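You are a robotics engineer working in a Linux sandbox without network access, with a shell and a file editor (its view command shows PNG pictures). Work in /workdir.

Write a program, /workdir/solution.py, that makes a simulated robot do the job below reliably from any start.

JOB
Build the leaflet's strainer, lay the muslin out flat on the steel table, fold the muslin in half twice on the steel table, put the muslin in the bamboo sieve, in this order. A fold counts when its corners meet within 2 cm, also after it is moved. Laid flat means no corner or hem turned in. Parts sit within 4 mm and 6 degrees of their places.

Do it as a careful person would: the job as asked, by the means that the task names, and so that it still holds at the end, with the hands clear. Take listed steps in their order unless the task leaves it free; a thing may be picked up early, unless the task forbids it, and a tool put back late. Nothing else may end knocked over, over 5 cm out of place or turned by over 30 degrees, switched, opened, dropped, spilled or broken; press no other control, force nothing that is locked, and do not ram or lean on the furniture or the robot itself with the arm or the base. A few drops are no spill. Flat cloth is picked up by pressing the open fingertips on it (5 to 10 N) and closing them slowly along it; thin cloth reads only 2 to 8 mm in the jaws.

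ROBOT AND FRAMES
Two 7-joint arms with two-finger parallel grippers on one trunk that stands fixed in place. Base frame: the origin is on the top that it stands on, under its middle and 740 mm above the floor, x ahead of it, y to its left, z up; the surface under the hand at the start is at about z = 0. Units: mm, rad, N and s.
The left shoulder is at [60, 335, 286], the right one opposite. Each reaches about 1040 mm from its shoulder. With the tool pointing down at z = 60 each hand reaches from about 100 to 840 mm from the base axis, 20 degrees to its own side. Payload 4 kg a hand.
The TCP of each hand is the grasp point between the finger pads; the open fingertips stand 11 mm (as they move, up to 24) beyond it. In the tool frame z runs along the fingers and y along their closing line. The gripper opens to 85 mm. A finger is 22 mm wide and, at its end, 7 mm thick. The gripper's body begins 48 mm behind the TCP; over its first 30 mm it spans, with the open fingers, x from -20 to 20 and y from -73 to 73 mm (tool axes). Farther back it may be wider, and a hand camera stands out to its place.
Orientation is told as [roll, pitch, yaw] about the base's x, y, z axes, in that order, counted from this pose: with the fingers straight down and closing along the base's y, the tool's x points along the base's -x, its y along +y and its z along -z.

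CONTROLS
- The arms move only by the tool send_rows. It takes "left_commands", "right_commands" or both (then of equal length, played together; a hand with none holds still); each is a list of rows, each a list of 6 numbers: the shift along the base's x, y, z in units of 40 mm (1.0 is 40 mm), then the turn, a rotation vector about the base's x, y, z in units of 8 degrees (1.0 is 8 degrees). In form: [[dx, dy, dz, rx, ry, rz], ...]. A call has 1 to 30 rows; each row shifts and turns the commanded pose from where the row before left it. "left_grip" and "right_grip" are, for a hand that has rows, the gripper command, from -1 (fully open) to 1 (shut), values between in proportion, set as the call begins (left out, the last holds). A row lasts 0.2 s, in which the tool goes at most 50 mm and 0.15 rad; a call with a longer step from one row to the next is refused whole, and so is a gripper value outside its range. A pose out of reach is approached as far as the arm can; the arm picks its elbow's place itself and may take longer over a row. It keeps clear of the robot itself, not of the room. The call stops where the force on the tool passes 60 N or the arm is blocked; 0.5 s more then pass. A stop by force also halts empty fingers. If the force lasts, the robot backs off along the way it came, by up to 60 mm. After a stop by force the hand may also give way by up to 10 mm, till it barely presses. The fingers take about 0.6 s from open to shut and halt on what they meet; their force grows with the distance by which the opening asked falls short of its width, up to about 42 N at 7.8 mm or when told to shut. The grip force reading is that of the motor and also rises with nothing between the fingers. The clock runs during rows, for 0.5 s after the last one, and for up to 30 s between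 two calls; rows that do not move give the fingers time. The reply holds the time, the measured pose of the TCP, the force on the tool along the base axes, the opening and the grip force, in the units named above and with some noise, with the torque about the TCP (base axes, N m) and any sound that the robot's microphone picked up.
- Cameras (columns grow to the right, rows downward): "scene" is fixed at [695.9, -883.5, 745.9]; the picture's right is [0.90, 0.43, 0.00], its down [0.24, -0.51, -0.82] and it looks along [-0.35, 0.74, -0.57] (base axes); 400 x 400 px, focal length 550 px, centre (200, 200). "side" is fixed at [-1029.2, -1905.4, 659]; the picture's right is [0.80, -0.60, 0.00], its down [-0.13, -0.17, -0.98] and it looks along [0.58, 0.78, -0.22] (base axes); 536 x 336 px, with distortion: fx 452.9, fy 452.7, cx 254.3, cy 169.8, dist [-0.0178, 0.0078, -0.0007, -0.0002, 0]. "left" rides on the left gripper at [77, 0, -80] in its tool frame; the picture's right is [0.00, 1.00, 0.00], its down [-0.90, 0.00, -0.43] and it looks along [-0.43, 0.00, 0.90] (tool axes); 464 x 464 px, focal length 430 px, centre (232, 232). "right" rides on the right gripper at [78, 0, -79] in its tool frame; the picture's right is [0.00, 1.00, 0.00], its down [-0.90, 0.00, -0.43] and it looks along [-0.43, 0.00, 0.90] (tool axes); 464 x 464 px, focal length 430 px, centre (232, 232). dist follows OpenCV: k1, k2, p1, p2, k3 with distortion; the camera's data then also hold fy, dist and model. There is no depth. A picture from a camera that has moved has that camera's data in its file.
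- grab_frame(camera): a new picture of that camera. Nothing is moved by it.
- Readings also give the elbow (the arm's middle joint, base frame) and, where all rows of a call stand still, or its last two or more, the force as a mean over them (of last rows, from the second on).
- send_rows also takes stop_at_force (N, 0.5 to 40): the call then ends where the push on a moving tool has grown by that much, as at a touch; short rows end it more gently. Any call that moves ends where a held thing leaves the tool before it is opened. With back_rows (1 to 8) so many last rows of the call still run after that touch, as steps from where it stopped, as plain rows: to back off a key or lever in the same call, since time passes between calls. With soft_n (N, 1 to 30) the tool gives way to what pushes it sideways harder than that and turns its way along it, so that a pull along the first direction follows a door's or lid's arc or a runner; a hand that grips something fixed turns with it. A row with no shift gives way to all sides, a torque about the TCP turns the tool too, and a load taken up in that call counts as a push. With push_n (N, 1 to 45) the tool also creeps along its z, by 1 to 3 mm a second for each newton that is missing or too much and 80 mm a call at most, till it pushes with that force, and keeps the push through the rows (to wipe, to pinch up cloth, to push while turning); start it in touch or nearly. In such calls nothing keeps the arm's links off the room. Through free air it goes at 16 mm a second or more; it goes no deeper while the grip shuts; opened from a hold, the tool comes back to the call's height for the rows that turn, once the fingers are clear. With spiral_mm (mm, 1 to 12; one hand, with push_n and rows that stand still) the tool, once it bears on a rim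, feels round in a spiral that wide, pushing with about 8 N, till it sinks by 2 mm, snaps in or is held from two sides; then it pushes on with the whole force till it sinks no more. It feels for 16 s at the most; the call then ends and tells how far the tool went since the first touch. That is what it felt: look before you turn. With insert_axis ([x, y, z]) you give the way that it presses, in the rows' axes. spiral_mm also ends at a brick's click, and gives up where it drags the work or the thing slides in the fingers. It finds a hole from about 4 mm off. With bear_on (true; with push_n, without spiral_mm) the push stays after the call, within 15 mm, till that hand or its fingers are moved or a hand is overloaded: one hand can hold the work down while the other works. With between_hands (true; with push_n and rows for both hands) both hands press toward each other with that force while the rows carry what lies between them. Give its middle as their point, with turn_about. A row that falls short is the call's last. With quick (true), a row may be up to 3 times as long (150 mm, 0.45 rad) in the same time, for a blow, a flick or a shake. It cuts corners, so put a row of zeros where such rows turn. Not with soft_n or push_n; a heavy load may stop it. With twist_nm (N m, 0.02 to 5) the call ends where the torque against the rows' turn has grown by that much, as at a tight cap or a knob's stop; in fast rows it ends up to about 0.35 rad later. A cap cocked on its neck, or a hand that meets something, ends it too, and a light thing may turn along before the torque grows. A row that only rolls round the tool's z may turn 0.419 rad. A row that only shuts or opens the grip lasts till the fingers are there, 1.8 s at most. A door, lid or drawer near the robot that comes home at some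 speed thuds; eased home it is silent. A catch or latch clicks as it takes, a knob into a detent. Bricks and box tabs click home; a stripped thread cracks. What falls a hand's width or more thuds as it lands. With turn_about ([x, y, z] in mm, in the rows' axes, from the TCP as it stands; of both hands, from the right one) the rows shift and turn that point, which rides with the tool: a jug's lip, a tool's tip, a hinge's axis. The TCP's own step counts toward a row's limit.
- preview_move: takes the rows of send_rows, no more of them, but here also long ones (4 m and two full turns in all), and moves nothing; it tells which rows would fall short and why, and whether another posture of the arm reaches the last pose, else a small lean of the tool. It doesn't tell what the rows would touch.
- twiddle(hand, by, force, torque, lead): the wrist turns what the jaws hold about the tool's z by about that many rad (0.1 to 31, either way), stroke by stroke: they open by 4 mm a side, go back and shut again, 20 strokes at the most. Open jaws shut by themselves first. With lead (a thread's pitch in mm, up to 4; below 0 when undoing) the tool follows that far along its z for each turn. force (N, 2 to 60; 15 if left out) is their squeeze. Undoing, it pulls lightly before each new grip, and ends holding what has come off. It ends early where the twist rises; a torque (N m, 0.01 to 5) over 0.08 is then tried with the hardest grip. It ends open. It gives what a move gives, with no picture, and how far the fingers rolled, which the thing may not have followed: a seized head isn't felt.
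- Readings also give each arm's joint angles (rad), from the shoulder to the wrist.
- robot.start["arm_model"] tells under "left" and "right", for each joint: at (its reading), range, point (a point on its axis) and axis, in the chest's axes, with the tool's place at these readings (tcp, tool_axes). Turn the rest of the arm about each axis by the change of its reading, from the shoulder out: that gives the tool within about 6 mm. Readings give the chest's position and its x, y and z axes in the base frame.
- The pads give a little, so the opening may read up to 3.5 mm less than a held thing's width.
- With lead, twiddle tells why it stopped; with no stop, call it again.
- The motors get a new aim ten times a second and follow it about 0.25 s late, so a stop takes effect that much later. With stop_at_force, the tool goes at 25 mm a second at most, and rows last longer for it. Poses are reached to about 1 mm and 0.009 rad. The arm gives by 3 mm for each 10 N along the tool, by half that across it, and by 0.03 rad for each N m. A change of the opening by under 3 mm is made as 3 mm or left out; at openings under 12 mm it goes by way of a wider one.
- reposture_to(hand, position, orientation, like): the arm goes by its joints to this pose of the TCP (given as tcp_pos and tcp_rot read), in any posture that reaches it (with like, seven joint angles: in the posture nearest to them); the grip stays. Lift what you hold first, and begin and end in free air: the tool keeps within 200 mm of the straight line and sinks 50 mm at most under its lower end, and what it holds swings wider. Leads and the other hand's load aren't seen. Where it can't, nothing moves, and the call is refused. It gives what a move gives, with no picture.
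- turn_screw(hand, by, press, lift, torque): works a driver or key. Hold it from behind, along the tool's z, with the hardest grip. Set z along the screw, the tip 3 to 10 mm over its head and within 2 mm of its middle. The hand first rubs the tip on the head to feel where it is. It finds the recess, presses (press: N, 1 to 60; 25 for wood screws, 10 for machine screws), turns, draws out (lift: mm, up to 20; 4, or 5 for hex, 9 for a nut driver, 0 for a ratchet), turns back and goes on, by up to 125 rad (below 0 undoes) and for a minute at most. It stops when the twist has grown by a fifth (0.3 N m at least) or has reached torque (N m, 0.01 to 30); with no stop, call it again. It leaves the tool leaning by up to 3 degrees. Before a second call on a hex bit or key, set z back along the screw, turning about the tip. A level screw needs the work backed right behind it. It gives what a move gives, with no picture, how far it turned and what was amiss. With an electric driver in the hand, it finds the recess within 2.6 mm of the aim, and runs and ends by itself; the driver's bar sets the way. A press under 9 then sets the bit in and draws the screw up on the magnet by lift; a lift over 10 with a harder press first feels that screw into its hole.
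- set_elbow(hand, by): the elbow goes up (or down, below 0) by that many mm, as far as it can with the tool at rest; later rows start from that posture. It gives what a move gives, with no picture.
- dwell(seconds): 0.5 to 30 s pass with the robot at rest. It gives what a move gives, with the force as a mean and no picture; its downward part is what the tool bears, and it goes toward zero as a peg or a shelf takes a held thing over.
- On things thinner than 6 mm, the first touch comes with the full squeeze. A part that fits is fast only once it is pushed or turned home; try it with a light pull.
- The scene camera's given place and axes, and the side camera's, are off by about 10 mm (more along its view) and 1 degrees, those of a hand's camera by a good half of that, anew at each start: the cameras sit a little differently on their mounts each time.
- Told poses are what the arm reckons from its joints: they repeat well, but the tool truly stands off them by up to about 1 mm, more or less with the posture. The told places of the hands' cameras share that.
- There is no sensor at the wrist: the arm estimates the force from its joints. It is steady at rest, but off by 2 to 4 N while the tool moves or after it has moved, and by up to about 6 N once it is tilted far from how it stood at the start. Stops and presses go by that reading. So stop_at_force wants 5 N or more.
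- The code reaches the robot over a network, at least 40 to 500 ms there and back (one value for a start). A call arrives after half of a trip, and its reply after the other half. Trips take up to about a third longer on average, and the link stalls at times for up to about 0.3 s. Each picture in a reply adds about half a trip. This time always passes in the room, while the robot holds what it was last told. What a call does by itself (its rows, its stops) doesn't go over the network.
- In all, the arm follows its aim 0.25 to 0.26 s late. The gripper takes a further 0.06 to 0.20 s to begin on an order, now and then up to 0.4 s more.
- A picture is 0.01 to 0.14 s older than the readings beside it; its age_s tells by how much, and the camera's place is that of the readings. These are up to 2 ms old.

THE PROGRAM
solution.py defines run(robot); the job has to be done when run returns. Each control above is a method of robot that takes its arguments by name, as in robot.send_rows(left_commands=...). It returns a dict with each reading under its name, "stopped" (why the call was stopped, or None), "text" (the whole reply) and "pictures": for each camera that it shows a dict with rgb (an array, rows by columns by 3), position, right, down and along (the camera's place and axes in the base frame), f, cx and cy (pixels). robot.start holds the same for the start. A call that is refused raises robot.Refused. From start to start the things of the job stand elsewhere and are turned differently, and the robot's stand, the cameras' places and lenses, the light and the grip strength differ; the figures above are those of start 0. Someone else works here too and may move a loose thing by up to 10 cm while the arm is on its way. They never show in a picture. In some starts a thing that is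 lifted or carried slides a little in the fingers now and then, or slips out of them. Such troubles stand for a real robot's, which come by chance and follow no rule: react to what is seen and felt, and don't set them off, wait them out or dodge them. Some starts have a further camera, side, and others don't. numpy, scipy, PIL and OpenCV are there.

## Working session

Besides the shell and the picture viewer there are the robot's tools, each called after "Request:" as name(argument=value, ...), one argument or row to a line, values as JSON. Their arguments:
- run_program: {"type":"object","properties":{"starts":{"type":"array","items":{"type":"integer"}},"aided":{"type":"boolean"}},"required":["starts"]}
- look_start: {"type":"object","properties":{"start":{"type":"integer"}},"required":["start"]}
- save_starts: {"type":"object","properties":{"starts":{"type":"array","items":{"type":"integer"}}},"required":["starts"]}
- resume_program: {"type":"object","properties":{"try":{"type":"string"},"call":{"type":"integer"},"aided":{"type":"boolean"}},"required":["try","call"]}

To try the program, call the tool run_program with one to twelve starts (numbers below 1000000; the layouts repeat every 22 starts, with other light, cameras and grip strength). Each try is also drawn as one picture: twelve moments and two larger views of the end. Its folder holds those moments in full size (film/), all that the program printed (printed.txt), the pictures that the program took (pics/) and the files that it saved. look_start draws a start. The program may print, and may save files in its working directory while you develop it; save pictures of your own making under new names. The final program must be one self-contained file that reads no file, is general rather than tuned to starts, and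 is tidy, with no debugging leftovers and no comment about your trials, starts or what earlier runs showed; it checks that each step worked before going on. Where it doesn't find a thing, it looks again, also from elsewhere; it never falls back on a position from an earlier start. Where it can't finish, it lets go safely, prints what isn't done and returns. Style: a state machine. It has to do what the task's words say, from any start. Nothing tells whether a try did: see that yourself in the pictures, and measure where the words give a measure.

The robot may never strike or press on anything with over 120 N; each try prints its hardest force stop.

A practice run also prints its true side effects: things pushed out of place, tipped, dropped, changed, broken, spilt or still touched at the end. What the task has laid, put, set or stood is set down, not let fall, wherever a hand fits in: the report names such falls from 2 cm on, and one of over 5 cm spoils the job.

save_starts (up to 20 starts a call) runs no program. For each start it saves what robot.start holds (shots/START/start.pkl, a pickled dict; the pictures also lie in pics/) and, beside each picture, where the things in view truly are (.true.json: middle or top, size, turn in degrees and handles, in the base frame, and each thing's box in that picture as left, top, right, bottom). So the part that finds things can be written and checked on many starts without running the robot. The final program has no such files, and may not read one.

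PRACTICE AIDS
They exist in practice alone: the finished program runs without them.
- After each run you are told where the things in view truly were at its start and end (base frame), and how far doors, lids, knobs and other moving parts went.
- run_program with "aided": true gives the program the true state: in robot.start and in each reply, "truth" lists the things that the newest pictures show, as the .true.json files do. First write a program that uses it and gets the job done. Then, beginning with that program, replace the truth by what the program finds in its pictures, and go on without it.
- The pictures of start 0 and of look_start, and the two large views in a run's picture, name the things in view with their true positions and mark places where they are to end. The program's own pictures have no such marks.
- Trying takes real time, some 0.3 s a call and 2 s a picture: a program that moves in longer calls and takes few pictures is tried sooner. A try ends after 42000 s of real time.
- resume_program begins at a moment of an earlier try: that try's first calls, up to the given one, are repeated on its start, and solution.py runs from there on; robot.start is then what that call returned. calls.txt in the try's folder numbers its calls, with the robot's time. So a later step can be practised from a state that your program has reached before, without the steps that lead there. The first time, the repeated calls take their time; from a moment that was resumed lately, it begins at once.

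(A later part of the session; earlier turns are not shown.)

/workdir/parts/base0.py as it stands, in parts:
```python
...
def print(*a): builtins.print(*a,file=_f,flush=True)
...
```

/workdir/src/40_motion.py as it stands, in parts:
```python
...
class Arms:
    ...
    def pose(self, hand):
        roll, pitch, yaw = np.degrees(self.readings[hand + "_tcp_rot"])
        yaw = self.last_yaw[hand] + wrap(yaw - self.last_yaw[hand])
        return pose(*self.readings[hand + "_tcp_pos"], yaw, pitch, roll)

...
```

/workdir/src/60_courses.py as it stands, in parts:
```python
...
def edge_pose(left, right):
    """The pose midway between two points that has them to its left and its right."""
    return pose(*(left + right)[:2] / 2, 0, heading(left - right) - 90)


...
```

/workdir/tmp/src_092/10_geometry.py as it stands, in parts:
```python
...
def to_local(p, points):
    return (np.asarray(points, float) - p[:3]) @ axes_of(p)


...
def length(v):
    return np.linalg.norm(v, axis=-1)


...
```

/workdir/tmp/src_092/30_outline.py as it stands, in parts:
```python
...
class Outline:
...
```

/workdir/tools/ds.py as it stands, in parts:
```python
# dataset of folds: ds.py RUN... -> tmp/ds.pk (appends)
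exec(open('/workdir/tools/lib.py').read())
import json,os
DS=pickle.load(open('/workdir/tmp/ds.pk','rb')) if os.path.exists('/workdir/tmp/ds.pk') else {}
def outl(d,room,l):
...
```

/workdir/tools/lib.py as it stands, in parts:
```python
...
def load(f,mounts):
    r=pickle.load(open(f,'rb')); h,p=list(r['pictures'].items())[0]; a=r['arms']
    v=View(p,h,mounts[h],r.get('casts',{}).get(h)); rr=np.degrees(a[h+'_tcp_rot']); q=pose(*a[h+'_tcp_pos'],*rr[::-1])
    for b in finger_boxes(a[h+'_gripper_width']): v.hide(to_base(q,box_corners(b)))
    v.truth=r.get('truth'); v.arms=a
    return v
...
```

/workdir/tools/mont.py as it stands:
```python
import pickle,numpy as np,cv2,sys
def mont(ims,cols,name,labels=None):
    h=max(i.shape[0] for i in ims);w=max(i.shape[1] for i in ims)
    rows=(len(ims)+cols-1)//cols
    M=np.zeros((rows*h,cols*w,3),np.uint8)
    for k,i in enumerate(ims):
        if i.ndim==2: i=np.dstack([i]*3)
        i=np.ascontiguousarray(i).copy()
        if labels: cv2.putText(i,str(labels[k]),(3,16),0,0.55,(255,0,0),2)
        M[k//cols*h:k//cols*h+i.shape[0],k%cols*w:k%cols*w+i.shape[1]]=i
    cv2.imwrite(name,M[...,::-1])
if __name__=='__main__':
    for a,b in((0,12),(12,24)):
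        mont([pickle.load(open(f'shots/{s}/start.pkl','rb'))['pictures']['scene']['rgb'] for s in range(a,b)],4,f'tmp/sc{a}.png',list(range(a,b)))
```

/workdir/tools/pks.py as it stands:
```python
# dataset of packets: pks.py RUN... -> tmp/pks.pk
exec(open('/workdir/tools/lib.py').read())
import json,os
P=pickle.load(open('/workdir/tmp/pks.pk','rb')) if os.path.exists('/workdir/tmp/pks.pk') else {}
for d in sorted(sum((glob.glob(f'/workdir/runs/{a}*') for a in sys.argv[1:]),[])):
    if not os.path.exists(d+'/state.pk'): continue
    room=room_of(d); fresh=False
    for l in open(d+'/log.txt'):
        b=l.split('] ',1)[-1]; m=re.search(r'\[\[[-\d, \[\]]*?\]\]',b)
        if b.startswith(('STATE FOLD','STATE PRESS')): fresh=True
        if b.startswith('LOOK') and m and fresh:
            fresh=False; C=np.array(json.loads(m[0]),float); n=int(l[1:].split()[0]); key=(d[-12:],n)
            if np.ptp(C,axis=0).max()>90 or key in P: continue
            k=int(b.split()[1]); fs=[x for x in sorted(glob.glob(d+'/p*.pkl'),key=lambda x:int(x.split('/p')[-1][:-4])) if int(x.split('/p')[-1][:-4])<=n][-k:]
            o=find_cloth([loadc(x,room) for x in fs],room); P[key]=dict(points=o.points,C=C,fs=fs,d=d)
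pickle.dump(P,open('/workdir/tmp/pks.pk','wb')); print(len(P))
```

```bash
cd /workdir; python3 tools/ds.py 095; python3 tools/pks.py 095 | tail -1; cat > tmp/an10.py <<'E'
exec(open('/workdir/tools/lib.py').read())
DS=pickle.load(open('/workdir/tmp/ds.pk','rb'))
f=lambda a:str(np.round(a).astype(int).tolist()).replace(' ','')
K=int(sys.argv[1]); rows=[]
for key,s in DS.items():
    if s['k']!=K or key[0][:3]<'079': continue
    F=edge_pose(*s['ends']); L0=to_local(F,s['C0']); 
    if K==0: order=[np.argmax(L0[:,:2]@d) for d in ((1,1),(-1,1),(1,-1),(-1,-1))]
    else:
        a=np.argsort(-L0[:,0]); order=list(a[:2][np.argsort(-L0[a[:2],2])])+list(a[2:][np.argsort(L0[a[2:],2])])
    L0=L0[order]; o1=Outline(s['o1'][0]); G=pose(*o1.middle,0,270); L1=to_local(G,s['C1'])[order]
    ideal=np.sign(L0[:,:2])*[153,153 if K==0 else 74]
    dev=np.c_[(L0[:,:2]-ideal)*np.sign(ideal),L0[:,2]]
    if K==0: g=[L1[0]-L1[1],(L1[2]-L1[3])*[1,-1,1]]; m=max(length(np.array(g)[:,:2])); out=f(g)
    else: m=length((L1[:,None]-L1)[...,:2]).max(); out=f(np.c_[(L1-L1.mean(0))[:,:2],L1[:,2]])
    rows.append((m,key[0][-3:],key[1],s['g'],'pre',f(dev),'post',out))
for r in sorted(rows): print(round(r[0]),*r[1:])
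E
python3 tmp/an10.py 0
```

```text
128
125
3 184 191 [1.5, 2.0] pre [[-3,4,10],[0,2,1],[0,-4,1],[1,-1,1]] post [[-3,0,-2],[2,0,-1]]
4 175 183 [1.6, 1.6] pre [[1,5,10],[2,1,1],[-14,1,1],[-1,5,1]] post [[0,3,-5],[4,-2,-4]]
4 188 208 [1.6, 1.6] pre [[5,1,1],[6,0,1],[1,1,6],[-1,0,1]] post [[-1,2,0],[-4,2,1]]
5 193 191 [1.6, 1.6] pre [[3,3,12],[0,7,1],[6,-1,1],[4,2,1]] post [[-2,2,-1],[-3,-4,-5]]
5 180 479 [2.0, 2.0] pre [[-2,0,5],[0,4,3],[1,2,1],[-3,0,1]] post [[-2,0,-8],[-4,3,0]]
5 169 177 [4.1, 1.9] pre [[3,4,2],[-3,2,1],[6,2,5],[3,0,1]] post [[-3,1,0],[-4,3,-3]]
5 191 167 [1.6, 2.0] pre [[3,-2,3],[2,3,1],[5,4,1],[4,-3,1]] post [[1,-5,-1],[0,4,-1]]
6 159 160 [1.5, 1.5] pre [[6,-4,3],[-2,7,2],[3,0,1],[-1,2,1]] post [[-4,-4,-5],[-3,-3,1]]
6 155 204 [1.6, 1.6] pre [[1,-7,3],[-2,-7,1],[-6,14,1],[2,3,4]] post [[-4,2,-2],[1,6,-1]]
6 161 216 [1.6, 1.6] pre [[5,-5,1],[-1,-1,2],[2,-9,1],[0,9,1]] post [[-5,-3,0],[-1,-6,-2]]
6 178 188 [1.6, 1.9] pre [[2,2,4],[3,1,2],[-1,2,1],[-6,2,2]] post [[-1,-2,-1],[-1,6,-1]]
6 165 163 [1.6, 2.0] pre [[4,0,8],[-3,5,1],[5,3,5],[2,3,1]] post [[-6,2,1],[-1,-2,-2]]
7 195 182 [4.8, 1.9] pre [[1,6,8],[-6,1,14],[2,-1,1],[-2,2,4]] post [[-6,4,-17],[6,-3,-3]]
7 189 193 [1.9, 8.3] pre [[-3,6,2],[-2,4,3],[5,2,1],[-1,2,1]] post [[-7,2,5],[-6,0,9]]
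7 218 170 [1.6, 2.0] pre [[1,-6,14],[-4,-2,6],[0,-4,1],[-2,3,2]] post [[-1,4,-9],[2,-7,-2]]
8 194 208 [2.2, 1.4] pre [[0,2,2],[-2,-2,1],[2,-1,12],[0,-1,6]] post [[-6,5,3],[0,1,-11]]
8 159 260 [1.9, 1.9] pre [[6,-10,1],[-2,-3,4],[3,3,1],[-2,4,1]] post [[-8,0,-1],[-2,0,-1]]
8 173 174 [2.1, 2.1] pre [[1,6,5],[-4,3,6],[-11,-1,1],[-2,3,4]] post [[-3,4,-9],[7,-4,-4]]
8 190 418 [1.6, 1.9] pre [[-9,-10,13],[0,6,6],[-17,-8,15],[-6,-17,8]] post [[-3,-7,-10],[4,7,-10]]
8 183 317 [1.8, 1.8] pre [[4,3,7],[1,0,4],[1,0,1],[-4,-3,13]] post [[-2,8,-6],[-3,1,0]]
8 195 522 [1.9, 2.2] pre [[4,-6,1],[-2,-4,8],[6,-1,6],[-6,2,1]] post [[-2,3,-3],[-8,-2,0]]
8 182 325 [1.6, 2.0] pre [[5,8,2],[-1,0,1],[-2,1,4],[0,4,4]] post [[-6,6,-2],[0,-2,-1]]
9 154 161 [1.6, 1.6] pre [[7,-3,4],[-5,9,1],[4,2,3],[1,-6,1]] post [[-5,-7,0],[-4,6,0]]
9 195 382 [1.9, 1.9] pre [[-3,2,12],[0,1,9],[-4,-5,5],[-7,-6,13]] post [[-5,7,-13],[-8,3,-8]]
9 197 217 [2.0, 2.0] pre [[1,7,8],[-3,0,7],[-12,-3,1],[-1,7,1]] post [[-1,6,-7],[4,-8,-3]]
9 180 195 [2.0, 2.0] pre [[2,1,3],[1,4,4],[-3,-6,1],[-1,2,10]] post [[1,3,1],[-1,-9,-8]]
9 146 174 [1.4, 2.2] pre [[1,9,1],[-5,6,1],[2,-8,4],[-1,-7,7]] post [[-1,7,2],[-6,-7,-7]]
9 163 151 [1.5, 2.4] pre [[-2,-3,1],[-3,-6,17],[3,1,1],[-2,0,1]] post [[-7,1,-13],[-7,6,-3]]
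9 170 161 [2.0, 8.0] pre [[3,4,1],[0,2,2],[2,-7,1],[-1,-1,1]] post [[0,6,0],[-2,-9,5]]
9 176 438 [1.9, 1.9] pre [[-7,-1,1],[-3,-1,9],[5,-1,14],[0,-6,1]] post [[2,2,-10],[-2,9,-11]]
10 190 176 [4.5, 1.6] pre [[2,-2,9],[-2,4,1],[1,5,1],[4,-3,1]] post [[-7,-3,-3],[7,7,-1]]
10 196 153 [1.6, 1.6] pre [[-1,-3,7],[-4,-4,3],[2,-5,1],[1,3,4]] post [[-3,2,-4],[3,-10,5]]
11 151 262 [1.9, 1.9] pre [[6,4,6],[-8,1,1],[5,-4,1],[-2,6,3]] post [[-7,8,1],[-2,-5,-2]]
11 180 315 [2.0, 1.7] pre [[-4,-2,12],[-7,2,3],[4,3,2],[0,-2,5]] post [[-4,-1,-8],[9,6,-9]]
11 182 220 [2.3, 2.0] pre [[2,1,1],[-4,1,1],[-5,0,1],[-2,4,1]] post [[-1,11,-6],[-2,-6,11]]
11 179 177 [2.1, 2.1] pre [[-5,-15,1],[-7,3,1],[-3,1,5],[-6,-2,1]] post [[5,-10,2],[-2,7,-5]]
11 181 170 [2.0, 2.0] pre [[4,-3,2],[2,4,1],[7,-1,1],[-2,-3,1]] post [[2,-4,0],[-2,11,2]]
11 148 161 [1.9, 3.5] pre [[-1,6,3],[-5,-3,1],[7,-1,1],[2,3,1]] post [[-3,11,-1],[-5,-6,4]]
11 162 152 [1.6, 7.6] pre [[1,-3,18],[-8,-3,8],[-3,-1,1],[0,4,1]] post [[-7,9,-8],[4,-7,-2]]
11 167 218 [5.9, 7.3] pre [[0,4,1],[-3,2,4],[-13,-1,1],[-2,6,1]] post [[0,9,-5],[-3,-11,8]]
12 149 177 [2.0, 5.5] pre [[2,10,1],[-8,-1,1],[6,-7,1],[-7,-2,10]] post [[-6,10,5],[-6,-2,-7]]
12 158 207 [3.1, 2.0] pre [[12,-10,13],[-13,6,1],[2,7,1],[4,1,1]] post [[-10,-6,2],[4,0,-2]]
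12 177 228 [1.9, 1.9] pre [[2,-3,1],[2,2,1],[4,2,9],[2,-8,1]] post [[1,-3,-1],[1,12,2]]
12 208 183 [1.6, 1.6] pre [[-1,4,12],[-2,-2,4],[-7,-5,11],[0,5,2]] post [[-5,11,-10],[-1,-6,-9]]
12 147 199 [1.9, 1.6] pre [[-7,-9,9],[1,7,2],[-3,-3,1],[6,-7,1]] post [[2,-12,0],[-2,1,-7]]
13 160 269 [2.0, 2.0] pre [[2,-2,6],[0,-1,3],[-3,-6,1],[-4,4,15]] post [[3,4,-10],[-10,-8,-20]]
13 171 210 [2.0, 1.7] pre [[4,-12,6],[0,3,1],[1,-7,1],[-1,-1,6]] post [[7,-11,4],[0,-5,-10]]
13 176 199 [4.0, 1.9] pre [[-10,-8,19],[0,7,3],[4,1,4],[1,-8,1]] post [[-6,-11,-4],[1,13,3]]
13 199 173 [1.7, 2.1] pre [[3,7,9],[-3,2,1],[0,-4,3],[-1,3,13]] post [[-4,6,-1],[13,2,-12]]
14 142 279 [2.0, 3.9] pre [[7,5,9],[-1,-14,15],[5,-3,2],[-20,-1,1]] post [[-4,-13,-16],[-10,-1,1]]
14 153 164 [6.4, 2.0] pre [[-2,-2,1],[3,1,4],[-3,-2,1],[-6,-11,17]] post [[11,8,5],[-8,-2,-9]]
14 168 214 [1.6, 3.1] pre [[2,-3,1],[2,3,2],[-3,0,13],[0,-7,1]] post [[0,-5,-3],[0,14,-2]]
14 187 575 [2.1, 1.6] pre [[2,-9,1],[1,6,1],[7,1,6],[-2,-2,1]] post [[2,-8,3],[-6,13,-3]]
17 157 152 [1.6, 4.4] pre [[1,0,2],[4,3,8],[-2,2,15],[-9,-10,16]] post [[1,-3,-6],[-9,14,-17]]
17 198 245 [2.1, 1.8] pre [[2,-5,6],[-1,-3,14],[-4,-9,13],[-9,1,1]] post [[11,13,-17],[-3,-6,-5]]
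19 167 290 [1.5, 5.5] pre [[2,-18,7],[3,0,2],[6,-12,1],[-1,0,2]] post [[4,13,-7],[-9,-17,3]]
19 166 227 [1.4, 2.2] pre [[3,3,5],[-7,2,1],[-6,-10,1],[-1,3,1]] post [[-1,3,-4],[11,-16,-4]]
20 190 261 [1.3, 1.9] pre [[0,-5,15],[-1,6,3],[1,2,5],[-4,-2,8]] post [[19,5,1],[-14,-5,-6]]
21 192 162 [5.2, 2.0] pre [[-6,8,7],[-1,-6,10],[0,-5,6],[1,-4,1]] post [[9,19,-8],[3,-2,-2]]
21 144 227 [1.9, 3.7] pre [[3,-3,15],[-3,5,14],[-8,-2,16],[-1,0,1]] post [[-21,-2,-16],[-21,-1,-1]]
22 187 218 [2.1, 1.6] pre [[-4,5,11],[-1,0,1],[-2,0,12],[-3,0,8]] post [[-1,12,-4],[-22,-2,-5]]
22 156 249 [2.0, 2.0] pre [[5,8,5],[-11,-11,15],[-12,-20,21],[-7,8,1]] post [[-12,17,-9],[-19,-12,-3]]
26 198 387 [2.1, 1.0] pre [[2,2,1],[-12,-1,1],[-6,-3,1],[-4,0,1]] post [[-25,6,0],[-2,2,0]]
26 199 374 [2.1, 5.7] pre [[-7,2,2],[-8,-8,1],[-6,-5,11],[-2,-9,10]] post [[-24,-11,8],[8,19,-13]]
27 163 275 [1.5, 1.5] pre [[-8,5,15],[4,-5,7],[5,-15,8],[0,8,2]] post [[23,14,-1],[-4,-19,-5]]
28 150 282 [1.5, 2.0] pre [[-2,10,13],[-3,2,1],[13,-7,10],[-11,1,6]] post [[2,11,3],[-27,-7,-4]]
29 176 560 [6.4, 2.4] pre [[2,0,9],[-5,0,1],[-3,-11,7],[-5,-1,15]] post [[-27,-10,0],[-11,13,-19]]
36 176 348 [6.1, 2.9] pre [[-1,-5,1],[-7,1,9],[2,-15,11],[-9,-10,24]] post [[-19,-18,3],[-19,31,-31]]
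```

```bash
cd /workdir; python3 tmp/an10.py 1
```

```text
3 196 179 [3.8, 4.8] pre [[-4,-1,10],[-3,2,5],[7,-2,6],[-4,-4,10]] post [[1,0,1],[-1,0,2],[0,1,15],[1,-2,12]]
5 147 226 [3.5, 3.2] pre [[4,1,1],[-8,-1,1],[1,1,1],[0,0,8]] post [[0,3,5],[2,-2,4],[-2,-1,7],[0,0,13]]
5 159 286 [3.0, 2.7] pre [[-3,-5,14],[-3,2,13],[0,3,3],[0,0,4]] post [[1,-3,1],[0,1,2],[0,-1,10],[0,2,12]]
5 191 192 [3.2, 2.4] pre [[3,6,9],[-2,5,9],[4,6,7],[-1,6,9]] post [[0,2,1],[-1,-3,1],[-2,0,9],[2,0,10]]
6 188 246 [4.8, 3.5] pre [[-1,4,6],[1,5,5],[-2,-1,7],[0,2,8]] post [[-1,-1,1],[-2,-3,1],[2,1,9],[0,3,10]]
7 178 215 [3.5, 3.5] pre [[1,0,5],[-1,2,4],[-2,3,11],[5,4,11]] post [[1,1,1],[0,-3,1],[2,0,11],[-3,3,12]]
8 193 217 [4.0, 3.6] pre [[3,2,9],[5,5,8],[-3,9,1],[0,6,6]] post [[-1,-4,1],[-1,0,1],[-1,1,8],[3,3,9]]
9 184 218 [4.4, 3.2] pre [[2,-1,3],[2,3,1],[0,1,13],[0,2,14]] post [[0,1,7],[-1,0,7],[-3,-3,15],[4,2,16]]
9 169 202 [4.1, 2.4] pre [[3,6,5],[2,3,5],[0,9,4],[-3,6,8]] post [[-3,-1,2],[-1,-2,1],[-2,1,7],[6,2,13]]
11 182 351 [3.6, 4.0] pre [[-9,0,5],[-3,6,3],[-8,3,8],[-6,3,9]] post [[6,1,1],[-4,5,1],[-1,-4,10],[-1,-3,11]]
11 182 247 [2.9, 3.6] pre [[-4,1,14],[6,2,9],[5,0,1],[-1,2,12]] post [[4,-2,1],[-7,0,2],[2,-1,9],[2,3,12]]
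11 197 242 [3.2, 3.5] pre [[0,0,12],[7,2,5],[-3,-2,12],[5,2,14]] post [[5,5,1],[-5,0,2],[0,-5,14],[0,0,18]]
12 151 289 [3.7, 3.7] pre [[7,2,7],[-2,-5,6],[1,5,1],[6,4,2]] post [[-6,-4,4],[5,0,1],[1,1,6],[1,2,9]]
13 198 412 [2.8, 3.5] pre [[2,2,4],[-3,-24,4],[0,0,5],[2,1,5]] post [[0,3,1],[2,-7,1],[2,0,6],[-4,4,7]]
13 165 189 [4.4, 3.6] pre [[5,-1,5],[4,-7,4],[0,5,3],[3,5,6]] post [[-4,-1,4],[4,1,5],[-4,-5,12],[4,6,9]]
13 180 220 [3.1, 4.1] pre [[4,2,7],[1,3,6],[-5,1,1],[4,0,9]] post [[-8,-4,3],[2,4,3],[5,-1,7],[2,0,16]]
14 148 189 [3.2, 5.1] pre [[-6,-8,5],[6,-5,4],[3,3,6],[-4,6,10]] post [[6,4,1],[-4,-4,3],[0,0,15],[-2,0,14]]
14 159 185 [2.7, 3.0] pre [[2,4,5],[-3,8,1],[4,-1,5],[1,1,6]] post [[4,5,6],[4,4,7],[-2,-6,7],[-6,-4,8]]
14 189 218 [3.2, 2.9] pre [[4,3,8],[2,-3,3],[2,-2,2],[2,4,11]] post [[2,8,1],[2,-5,1],[-2,-5,6],[-2,2,14]]
14 208 209 [3.1, 4.3] pre [[-6,-5,13],[5,-1,3],[1,2,1],[7,1,11]] post [[9,2,1],[-4,3,8],[-3,-5,3],[-3,-1,14]]
14 160 294 [3.1, 4.1] pre [[0,0,11],[4,-3,1],[-9,9,3],[-1,-1,24]] post [[5,5,1],[-7,-3,6],[3,3,8],[0,-5,28]]
15 153 191 [6.0, 3.2] pre [[3,-4,9],[-7,7,4],[-5,0,11],[-4,-8,20]] post [[-8,-6,1],[1,4,2],[1,2,18],[5,0,26]]
15 179 202 [2.8, 3.7] pre [[-4,-6,7],[5,-1,5],[2,3,1],[-5,2,8]] post [[-2,-7,8],[-3,1,1],[-3,3,5],[8,4,10]]
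15 181 198 [3.2, 2.8] pre [[5,3,1],[2,2,1],[-9,3,5],[2,5,7]] post [[-3,1,1],[-5,-2,4],[10,0,7],[-3,2,7]]
16 162 179 [2.7, 2.7] pre [[-5,-6,9],[4,1,1],[0,-3,11],[6,2,12]] post [[7,5,5],[-6,-4,8],[1,-2,13],[-2,0,15]]
16 171 235 [3.6, 3.3] pre [[-13,-2,5],[-1,5,1],[-5,-1,11],[-1,-1,20]] post [[3,-8,4],[1,8,5],[-2,-2,14],[-1,1,23]]
16 195 408 [3.3, 4.1] pre [[-2,-2,14],[3,3,2],[-2,-2,11],[-5,-10,19]] post [[3,9,1],[-5,3,8],[-5,-5,13],[6,-6,21]]
16 180 506 [3.1, 4.4] pre [[3,-4,13],[3,-1,6],[-1,-5,3],[3,-1,3]] post [[0,6,1],[-4,-2,8],[10,0,8],[-6,-6,8]]
16 195 548 [3.3, 3.0] pre [[-4,2,10],[-2,3,7],[-3,8,1],[-1,0,1]] post [[5,3,1],[-8,-4,1],[-4,-1,5],[7,2,6]]
16 194 234 [3.2, 2.5] pre [[0,4,8],[-4,-1,5],[0,3,1],[0,3,13]] post [[-3,0,1],[-3,-5,1],[-2,-1,3],[8,7,20]]
17 161 242 [5.2, 3.1] pre [[3,-1,6],[0,4,6],[-3,0,11],[3,-1,13]] post [[5,4,1],[4,4,2],[-7,-8,12],[-2,0,7]]
17 176 285 [3.2, 2.9] pre [[5,-10,6],[0,-7,1],[-14,1,5],[1,-1,8]] post [[-3,-4,2],[-3,-2,3],[11,4,9],[-6,2,10]]
18 170 186 [5.2, 2.8] pre [[5,4,8],[0,3,8],[4,0,9],[-4,2,13]] post [[-2,4,1],[9,5,1],[-3,-4,15],[-5,-6,13]]
18 195 236 [3.7, 3.0] pre [[-3,-2,17],[4,3,1],[1,-4,10],[2,1,14]] post [[7,8,1],[-9,-1,5],[1,-5,12],[1,-3,15]]
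19 154 186 [4.0, 2.8] pre [[6,-1,1],[-1,4,1],[-7,3,4],[-1,7,5]] post [[2,5,1],[4,5,2],[4,-3,4],[-10,-6,4]]
19 163 176 [3.5, 3.3] pre [[-3,-6,20],[-3,2,8],[1,5,5],[-6,-2,8]] post [[4,4,1],[5,2,2],[-13,-4,6],[5,-1,13]]
19 192 200 [3.2, 4.0] pre [[-17,5,12],[3,-1,4],[-1,2,9],[3,4,10]] post [[4,-10,1],[-1,-4,1],[-1,4,10],[-2,8,11]]
19 149 204 [8.7, 3.5] pre [[5,5,7],[-4,-3,2],[-3,4,7],[-2,-2,14]] post [[-12,-6,4],[2,1,7],[4,5,11],[5,0,17]]
20 175 208 [3.6, 3.2] pre [[1,5,7],[4,6,1],[5,-2,13],[6,1,17]] post [[4,7,1],[0,7,6],[-4,-12,16],[0,-1,22]]
20 177 256 [4.0, 4.0] pre [[3,3,9],[0,2,8],[-8,5,4],[4,3,6]] post [[0,4,1],[2,4,2],[8,0,13],[-10,-8,10]]
21 199 201 [3.1, 3.1] pre [[-1,-2,2],[4,1,1],[5,-10,1],[3,2,13]] post [[4,0,3],[-4,2,4],[-4,-10,5],[4,9,16]]
21 190 202 [3.2, 3.5] pre [[4,-6,5],[2,1,2],[3,4,2],[-4,11,3]] post [[-2,-8,4],[-3,-4,5],[-3,0,8],[9,10,3]]
22 142 306 [4.5, 8.1] pre [[-3,1,17],[-16,5,1],[0,-2,2],[-1,8,4]] post [[3,8,1],[1,8,4],[-1,-14,6],[-3,-4,8]]
23 144 254 [8.7, 4.3] pre [[1,-14,17],[-1,8,1],[1,9,1],[3,-10,2]] post [[0,-10,1],[-1,9,10],[0,12,8],[0,-11,11]]
23 190 502 [6.4, 4.0] pre [[0,-4,12],[2,-5,1],[-4,-1,1],[-12,2,11]] post [[-4,-3,1],[-6,-5,1],[-3,-1,2],[12,10,14]]
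24 157 179 [2.8, 2.4] pre [[6,1,7],[2,0,1],[5,3,1],[-10,-6,18]] post [[5,9,1],[4,7,2],[-14,-6,1],[6,-9,19]]
26 146 201 [8.3, 3.6] pre [[6,-1,5],[-1,-2,3],[-6,1,1],[1,-4,8]] post [[-15,-10,2],[3,6,5],[6,6,5],[6,0,15]]
27 218 215 [3.6, 5.2] pre [[-9,-12,20],[2,-19,8],[-11,9,8],[-4,11,10]] post [[0,-2,1],[-12,-12,4],[5,4,14],[6,8,16]]
27 167 315 [2.9, 2.9] pre [[-7,1,9],[5,-1,1],[5,-5,2],[-12,4,5]] post [[-3,-3,1],[-10,-4,9],[-1,-1,5],[14,9,12]]
28 198 271 [2.4, 2.1] pre [[-8,1,19],[5,-10,1],[-3,0,4],[4,-4,9]] post [[7,12,1],[-7,-12,4],[-3,-4,6],[4,5,12]]
29 176 466 [4.0, 4.5] pre [[-1,-9,22],[0,-11,12],[1,6,1],[-8,4,12]] post [[-10,-9,1],[-8,-9,2],[4,11,1],[14,8,12]]
31 187 600 [4.8, 2.3] pre [[-2,1,7],[6,3,5],[5,5,4],[-8,-1,8]] post [[-9,-13,1],[-7,1,1],[-1,6,6],[16,6,9]]
35 190 286 [2.9, 3.2] pre [[7,-13,2],[2,5,2],[-2,4,3],[3,-9,9]] post [[-8,-15,1],[7,17,1],[0,2,2],[1,-3,11]]
36 166 252 [3.6, 3.2] pre [[5,1,6],[7,2,2],[-12,-10,6],[2,2,9]] post [[-6,-2,1],[-14,-4,3],[6,-12,11],[15,18,5]]
39 180 341 [3.7, 4.4] pre [[2,-7,9],[0,-3,1],[3,-5,2],[-2,4,10]] post [[0,-1,1],[-3,-2,10],[-10,-15,6],[12,17,7]]
40 199 402 [3.6, 3.1] pre [[-5,7,10],[6,-17,1],[7,-5,1],[-14,3,14]] post [[-10,-1,1],[-6,-11,2],[-7,-4,4],[23,17,12]]
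43 168 239 [3.6, 3.1] pre [[6,1,4],[1,2,1],[5,0,1],[-9,0,2]] post [[-8,-3,4],[-16,-14,5],[2,7,1],[20,10,2]]
45 158 232 [3.9, 2.7] pre [[0,5,3],[6,-6,1],[0,2,7],[-1,5,9]] post [[5,5,1],[4,2,1],[-19,-21,9],[10,14,1]]
46 150 309 [4.0, 3.5] pre [[8,1,6],[-4,2,3],[0,7,2],[6,-20,7]] post [[-6,8,6],[15,18,3],[-8,-2,9],[-2,-25,10]]
```

```bash
cd /workdir; for r in 07 08; do for d in runs/${r}*; do n=$(grep -c "snap [^bco]" $d/log.txt); [ "$n" -gt 0 ] && echo -n "$(basename $d):$n "; done; done; echo; cat tools/fs.py; cat tmp/f2.py; cat tools/ort.py
```

```text
070_start103:5 071_start103:5 072_start118:2 073_start131:4 073_start134:4 073_start136:4 073_start137:4 073_start138:4 073_start139:4 073_start140:5 074_start137:12 077_start137:7 078_start137:4 079_start142:4 079_start144:4 079_start146:4 079_start147:5 079_start148:5 079_start149:5 079_start150:4 079_start151:5 079_start153:5 080_start148:12 081_start137:1 082_start137:2 083_start137:2 084_start149:6 085_start149:3 086_start149:3 
# fold summary of a run: fs.py RUN [snap letters]
import sys,glob,re,json,numpy as np
AB=dict(UNFOLD='UN',LAY_OUT='LAY',SMOOTH='sm',SHIFT='SH',FOLD='F',TURN='tu',STOW='ST')
def corners(b):
    m=re.search(r'\[\[[-\d, \[\]]*?\]\]',b); return np.array(json.loads(m[0])) if m else None
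def gaps(C,folds):
    D=np.linalg.norm(C[:,None]-C,axis=2); P=np.linalg.norm((C[:,None]-C)[...,:2],axis=2)
    if folds==2: return f'<{P.max():.0f}/{D.max():.0f}>'
    pr=min((((0,1),(2,3)),((0,3),(1,2))),key=lambda pr:sum(D[p] for p in pr))
    return '<'+','.join(f'{P[p]:.0f}/{D[p]:.0f}' for p in pr)+'>'
for d in sorted(glob.glob(f'/workdir/runs/{sys.argv[1]}*')):
    L=open(d+'/log.txt').read().split('\n'); s='== '+d[-11:]; folds=0; last=''
    for l in L:
        n=l[1:].split(' ')[0]; b=re.sub(r'\s+',' ',l.split('] ',1)[-1])
        if b.startswith('VAR'): s+=' '+re.sub("[{}':, ]",'',b[4:])
        elif b.startswith('BUILT'): s+=' r'+re.search(r' r(\d+)',l)[1]
        elif b.startswith('STATE') and b[6:] in AB:
            if b[6:] in ('FOLD','FOLD_AGAIN','STOW'): print(s); s='  '
            s+=f' {AB[b[6:]]}'+(f'@{n}' if b[6:] not in ('SMOOTH','TURN') else ''); folds*=b[6:]!='LAY_OUT'
        elif b.startswith('STATE') and b[6:] not in ('SURVEY','INSPECT','ADD_BATTEN','ADD_SIEVE','ASSESS','VERIFY','CHECK_CORNERS'): s+=f' {b[6:]}@{n}'
        elif b.startswith('FOLD'): folds=int(b[5])+1; s+=f'#{folds}'
        elif b.startswith('WIPE'): s+=b[5]
        elif b.startswith('GRASP'): s+=('T' if b[6]=='4' else 'H')+('f' if 'True' in b else '')+('q' if 'quick' in b else '')
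        elif b.startswith('pinched') and folds: s+=' g'+b[9:b.index(']')].replace(' ','')
        elif b.startswith('RISE'): s+=' rise%.0f,%.0f'%(float(b.split()[1]),float(b.split()[-1]) if b.split()[-1][0] not in 'TF' else 0)
        elif b.startswith('PROPPED'): folds=1; s+=' P'
        elif b.startswith('EXCESS') and folds==2: x=np.array(b[8:-1].split(),float); s+=f' x{x.max():.0f},{(x+np.roll(x,1)).max():.0f}'
        elif b.startswith('EXCESS') and folds==1 and ' tu' not in s: s+=' x'+str(np.round(np.array(b[8:-1].split(),float)).astype(int).tolist()).replace(' ','')
        elif b.startswith('UNFOLD'): folds=0
        elif b.startswith('UNREA'): s+='X'
        elif b.startswith('stroke'): s+='.'
        elif b.startswith('snap') and len(sys.argv)>2 and b[5] in sys.argv[2] and folds==2 and corners(b) is not None: s+=f'\n      {n}{b[5]} '+str(corners(b).tolist()).replace(' ','')
        elif b.startswith('LOOK'):
            C=corners(b); s+=f' {b.split()[2][1:]}'+(gaps(C,folds) if folds and C is not None else '')
        elif b.startswith('END'): s+=' END'+(gaps(corners(b),2) if corners(b) is not None else '')
        elif b.startswith('SETBACK'):
            s+=' !'+(b[-22:] if b!=last else ''); last=b
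        elif 'Error' in b: s+=' '+b
    print(s+' r'+re.search(r' r(\d+)',L[-2])[1])
exec(open('/workdir/tools/lib.py').read())
DS=pickle.load(open('/workdir/tmp/ds.pk','rb'))
ims=[];lab=[]
for a in sys.argv[1:]:
    e=[e for k,e in DS.items() if k[0].endswith(a) and e['k']==1][-1]; room=room_of(e['d'])
    for key,half in (('o0',175),('o1',110)):
        o=Outline(e[key][0],[]); VS=[loadc(x,room) for x in e[key][1]]
        for v in VS[:2]:
            im=ortho([v],o,half=half,cell=half/190); g=im.astype(np.float32); lo,hi=np.percentile(g,(20,99.8)); im=np.clip((g-lo)/(hi-lo)*255,0,255).astype(np.uint8)
            ims.append(cv2.resize(im,(380,380))); lab.append(a)
mont(ims,4,'/workdir/tmp/v.png',lab)
# ort.py COLS HALF CELL run:lookindex ...
exec(open('/workdir/tools/lib.py').read())
ims=[];lab=[]
for a in sys.argv[4:]:
    d,j=a.split(':'); d=glob.glob(f'/workdir/runs/{d}')[0]; room=room_of(d)
    l=[l for l in open(d+'/log.txt') if ' LOOK ' in l][int(j)]; n=int(l[1:].split()[0]); k=int(l.split('LOOK ')[1].split()[0])
    VS=[loadc(x,room) for x in [x for x in sorted(glob.glob(d+'/p*.pkl')) if int(x.split('/p')[-1][:-4])<=n][-k:]]
    o=find_cloth(VS,room); ims.append(ortho(VS,o,half=float(sys.argv[2]),cell=float(sys.argv[3]))); lab.append(d[-8:]+':'+str(n))
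mont(ims,int(sys.argv[1]),'/workdir/tmp/v.png',lab)
```

```bash
cd /workdir; sed -i "s/    e=\[e for k,e in DS.items() if k\[0\].endswith(a) and e\['k'\]==1\]\[-1\]/    e=[e for k,e in DS.items() if k[0].endswith(a[:3]) and e['k']==1 and (len(a)==3 or k[1]==int(a[4:]))][-1]/" tmp/f2.py; python3 tmp/f2.py 180:341 168:239 190:202
```

```text
(no output)
```

View /workdir/tmp/v.png

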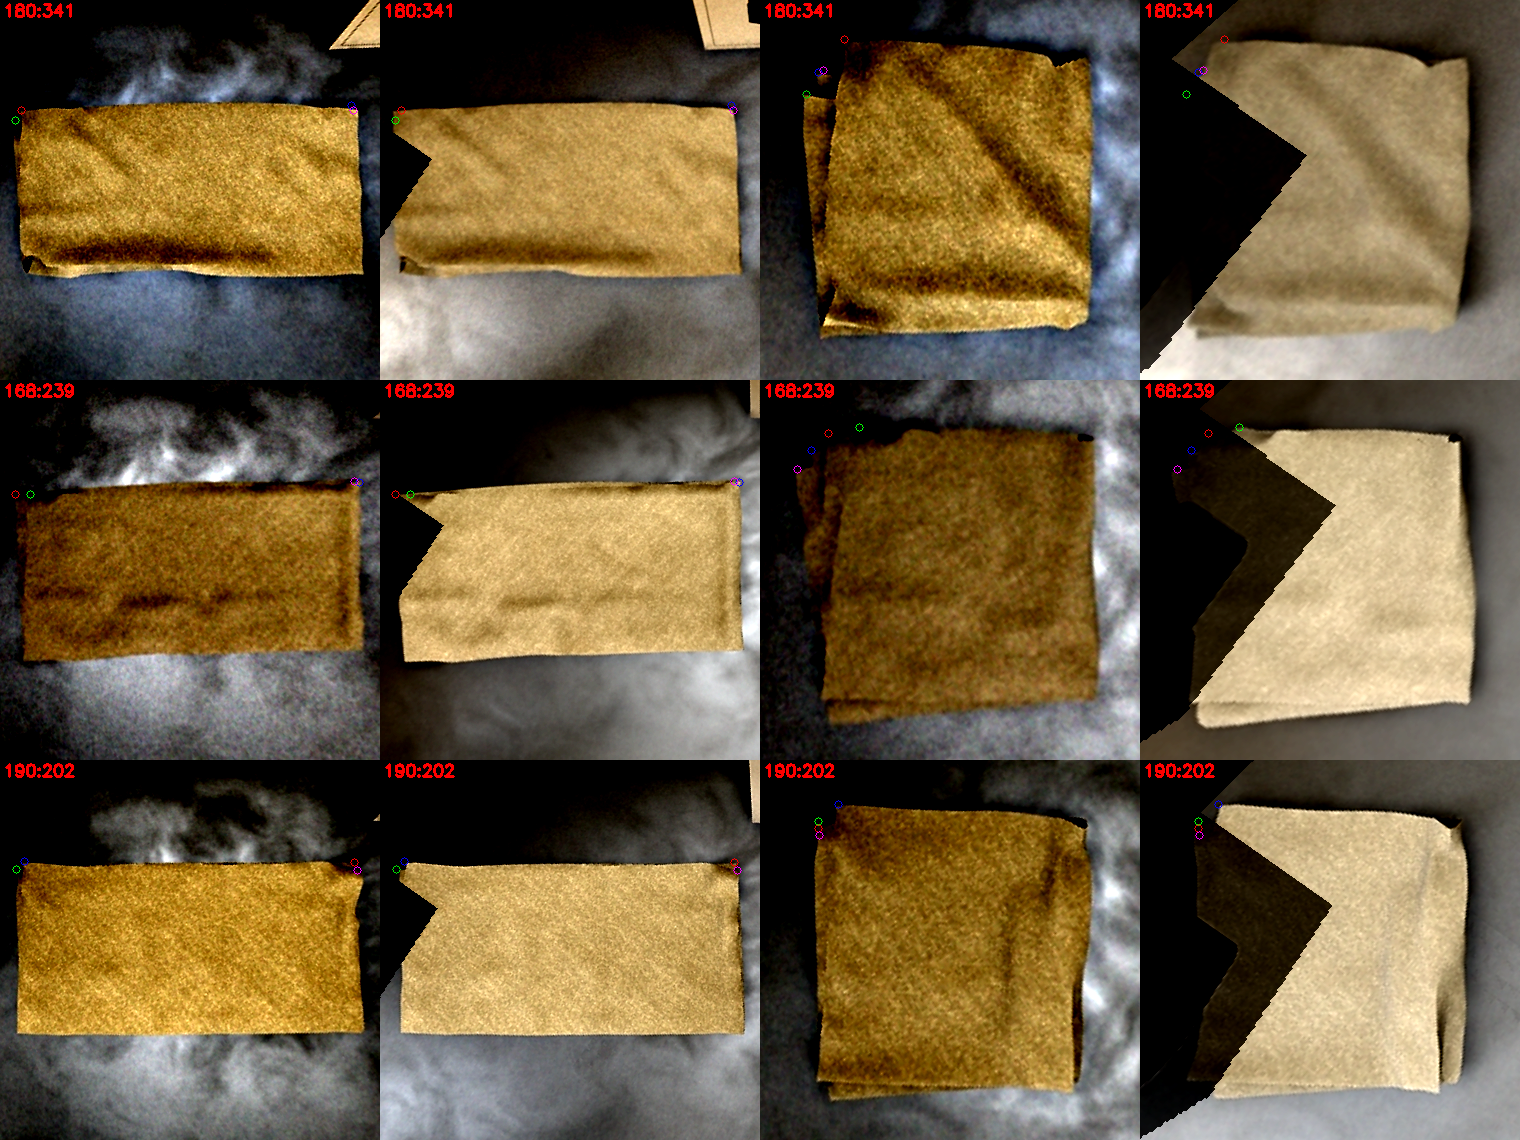

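```bash
cd /workdir; ls -d tmp/src_*; grep -l "def wipe" tmp/src_*/*; grep -h -A22 "def wipe" tmp/src_073/65_muslin.py | head -50; python3 tools/fs.py 069 | grep -A0 "#2" | cut -c1-200 | head -20;  python3 tools/fs.py 073 | grep -A0 "#2" | cut -c1-200 | head -12
```

```text
tmp/src_038
tmp/src_042
tmp/src_046
tmp/src_047
tmp/src_048
tmp/src_049
tmp/src_051
tmp/src_060
tmp/src_068
tmp/src_072
tmp/src_073
tmp/src_080
tmp/src_088
tmp/src_089
tmp/src_092
tmp/src_073/65_muslin.py
tmp/src_073/70_job.py
    def wipe(self):
        """Slides a side or corner over the table's edge and back, which opens what is tucked under it."""
        side, overhang = self.next_to_wipe()
        note('WIPE', side, overhang)
        path = slide_to_edge(self.room, self.outline, self.towards(side), overhang)
        self.slide_along(path + [path[-1] - pose(y=overhang + 50 + 20 * (side % 2) + 70 * bool(self.folds))])
        self.wiped.add(side)

    def plan_stroke(self, corners, end, outward, run):
        best, plan, start = 2.0, None, end - run * outward
        for rank, place in enumerate(holds_for(corners, start, outward)):
            for turn, (stroker, holder), yaw in itertools.product((90, 270, 0, 180), (HANDS, HANDS[::-1]),
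                                                                  (heading(start - place), 180, 120, 240)):
                hold, first = unwound(holder, pose(*place, 0, yaw)), unwound(stroker, pose(*start, 0, heading(outward) + turn))
                extra = 0.15 * rank + 0.4 * (turn % 180 == 0)
                if extra < best:
                    stations = [{holder: hold, stroker: first + pose(*ahead * outward)} for ahead in (0, run)]
                    cost, course = plan_course(self.room, stations, best - extra, IN_A_STROKE)
                    if course:
                        best, plan = cost + extra - 0.05, (stroker, holder, course)
        return plan

    def stroke(self, corners, end, outward, run):
   F@215#1 g1.6,1.9 .47<12/16,22/31> sm.. .48<20/22,12/24> FOLD_AGAIN@254#2 g2.4 .24<20/33> !ell short of its place .24<20/33> ! .24<20/33> ! .24<20/33> ! .24<20/33> ! .24<20/33> ! .24<20/33> ! .24<20
--
   F@256#1 g1.9,1.9 .48<9/9,8/10> sm.. .48<22/24,41/43> FOLD_AGAIN@293#2 g1.9 .24<43/43> !ell short of its place .24<43/43> ! .24<43/43> ! .24<43/43> ! .24<43/43> ! .24<43/43> ! .24<43/43> ! .24<43/43
--
   F@245#1 g2.0,2.0 .48<15/15,24/24> sm... .47<13/13,16/16> FOLD_AGAIN@288#2 g8.0 .25<30/30> !ell short of its place .25<30/30> ! .25<30/30> ! .25<30/30> ! .25<30/30> ! .25<30/30> ! r2189
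--
   F@237#1 g1.7,2.0 .48<18/23,8/13> sm.. .47<51/52,3/6> FOLD_AGAIN@275#2 g6.4 .23<114/115> !ell short of its place .23<114/115> ! .23<114/115> ! .23<114/115> ! .23<114/115> ! .23<114/115> ! .23<114/11
--
   F@288#1 g1.8,1.8 .48<17/18,1/1> sm.. .48<17/18,1/2> FOLD_AGAIN@324#2 g2.1 .24<26/32> sm.. .28<73/73> r2481
--
   F@270#1 g1.6,1.6 .47<7/7,8/8> sm.. .47<6/6,6/6> FOLD_AGAIN@306#2 g1.9 .25<45/45> !ell short of its place .25<45/45> ! .25<45/45> ! .25<45/45> ! .25<45/45> ! r2219
--
   F@316#1 g1.6,1.6 .46<20/22,7/7> sm.. .46<24/29,12/13> FOLD_AGAIN@355#2 g2.0 .24<69/69> !ell short of its place .24<69/69> ! .24<69/69> ! r2624
   F@225#2 g2.3,4.9 .27<124/124> LAY@244T .32 LAY@260T .85 WIPE@2750 .94 SH@288 .95 WIPE@2985 .94 r2332
--
   F@207#2 g8.9,3.7 .27<178/178> LAY@225T !s now the measured one .26 LAY@238T .25 LAY@254T .52 LAY@269H .75 r2480
--
   F@265#2 g8.8,3.2 .27<111/111> LAY@283T !s now the measured one .27 LAY@296T .31 r2609
--
   F@216#2 g7.6,3.6 .28<137/137> LAY@234T .71 LAY@248H .9 WIPE@2620 .89 WIPE@2733 .86 WIPE@2844 .85 sm..X.... .92 r2408
--
   F@237#2 g2.1,7.6 .3<199/199> LAY@255T .58 LAY@269H .9 WIPE@2840 .89 WIPE@2943 .86 r2306
--
   F@210#2 g2.9,2.9 .29<171/172> LAY@229T .58 LAY@243H .79 LAY@258H .83 LAY@273T .86 WIPE@2880 .92 r2399
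--
```

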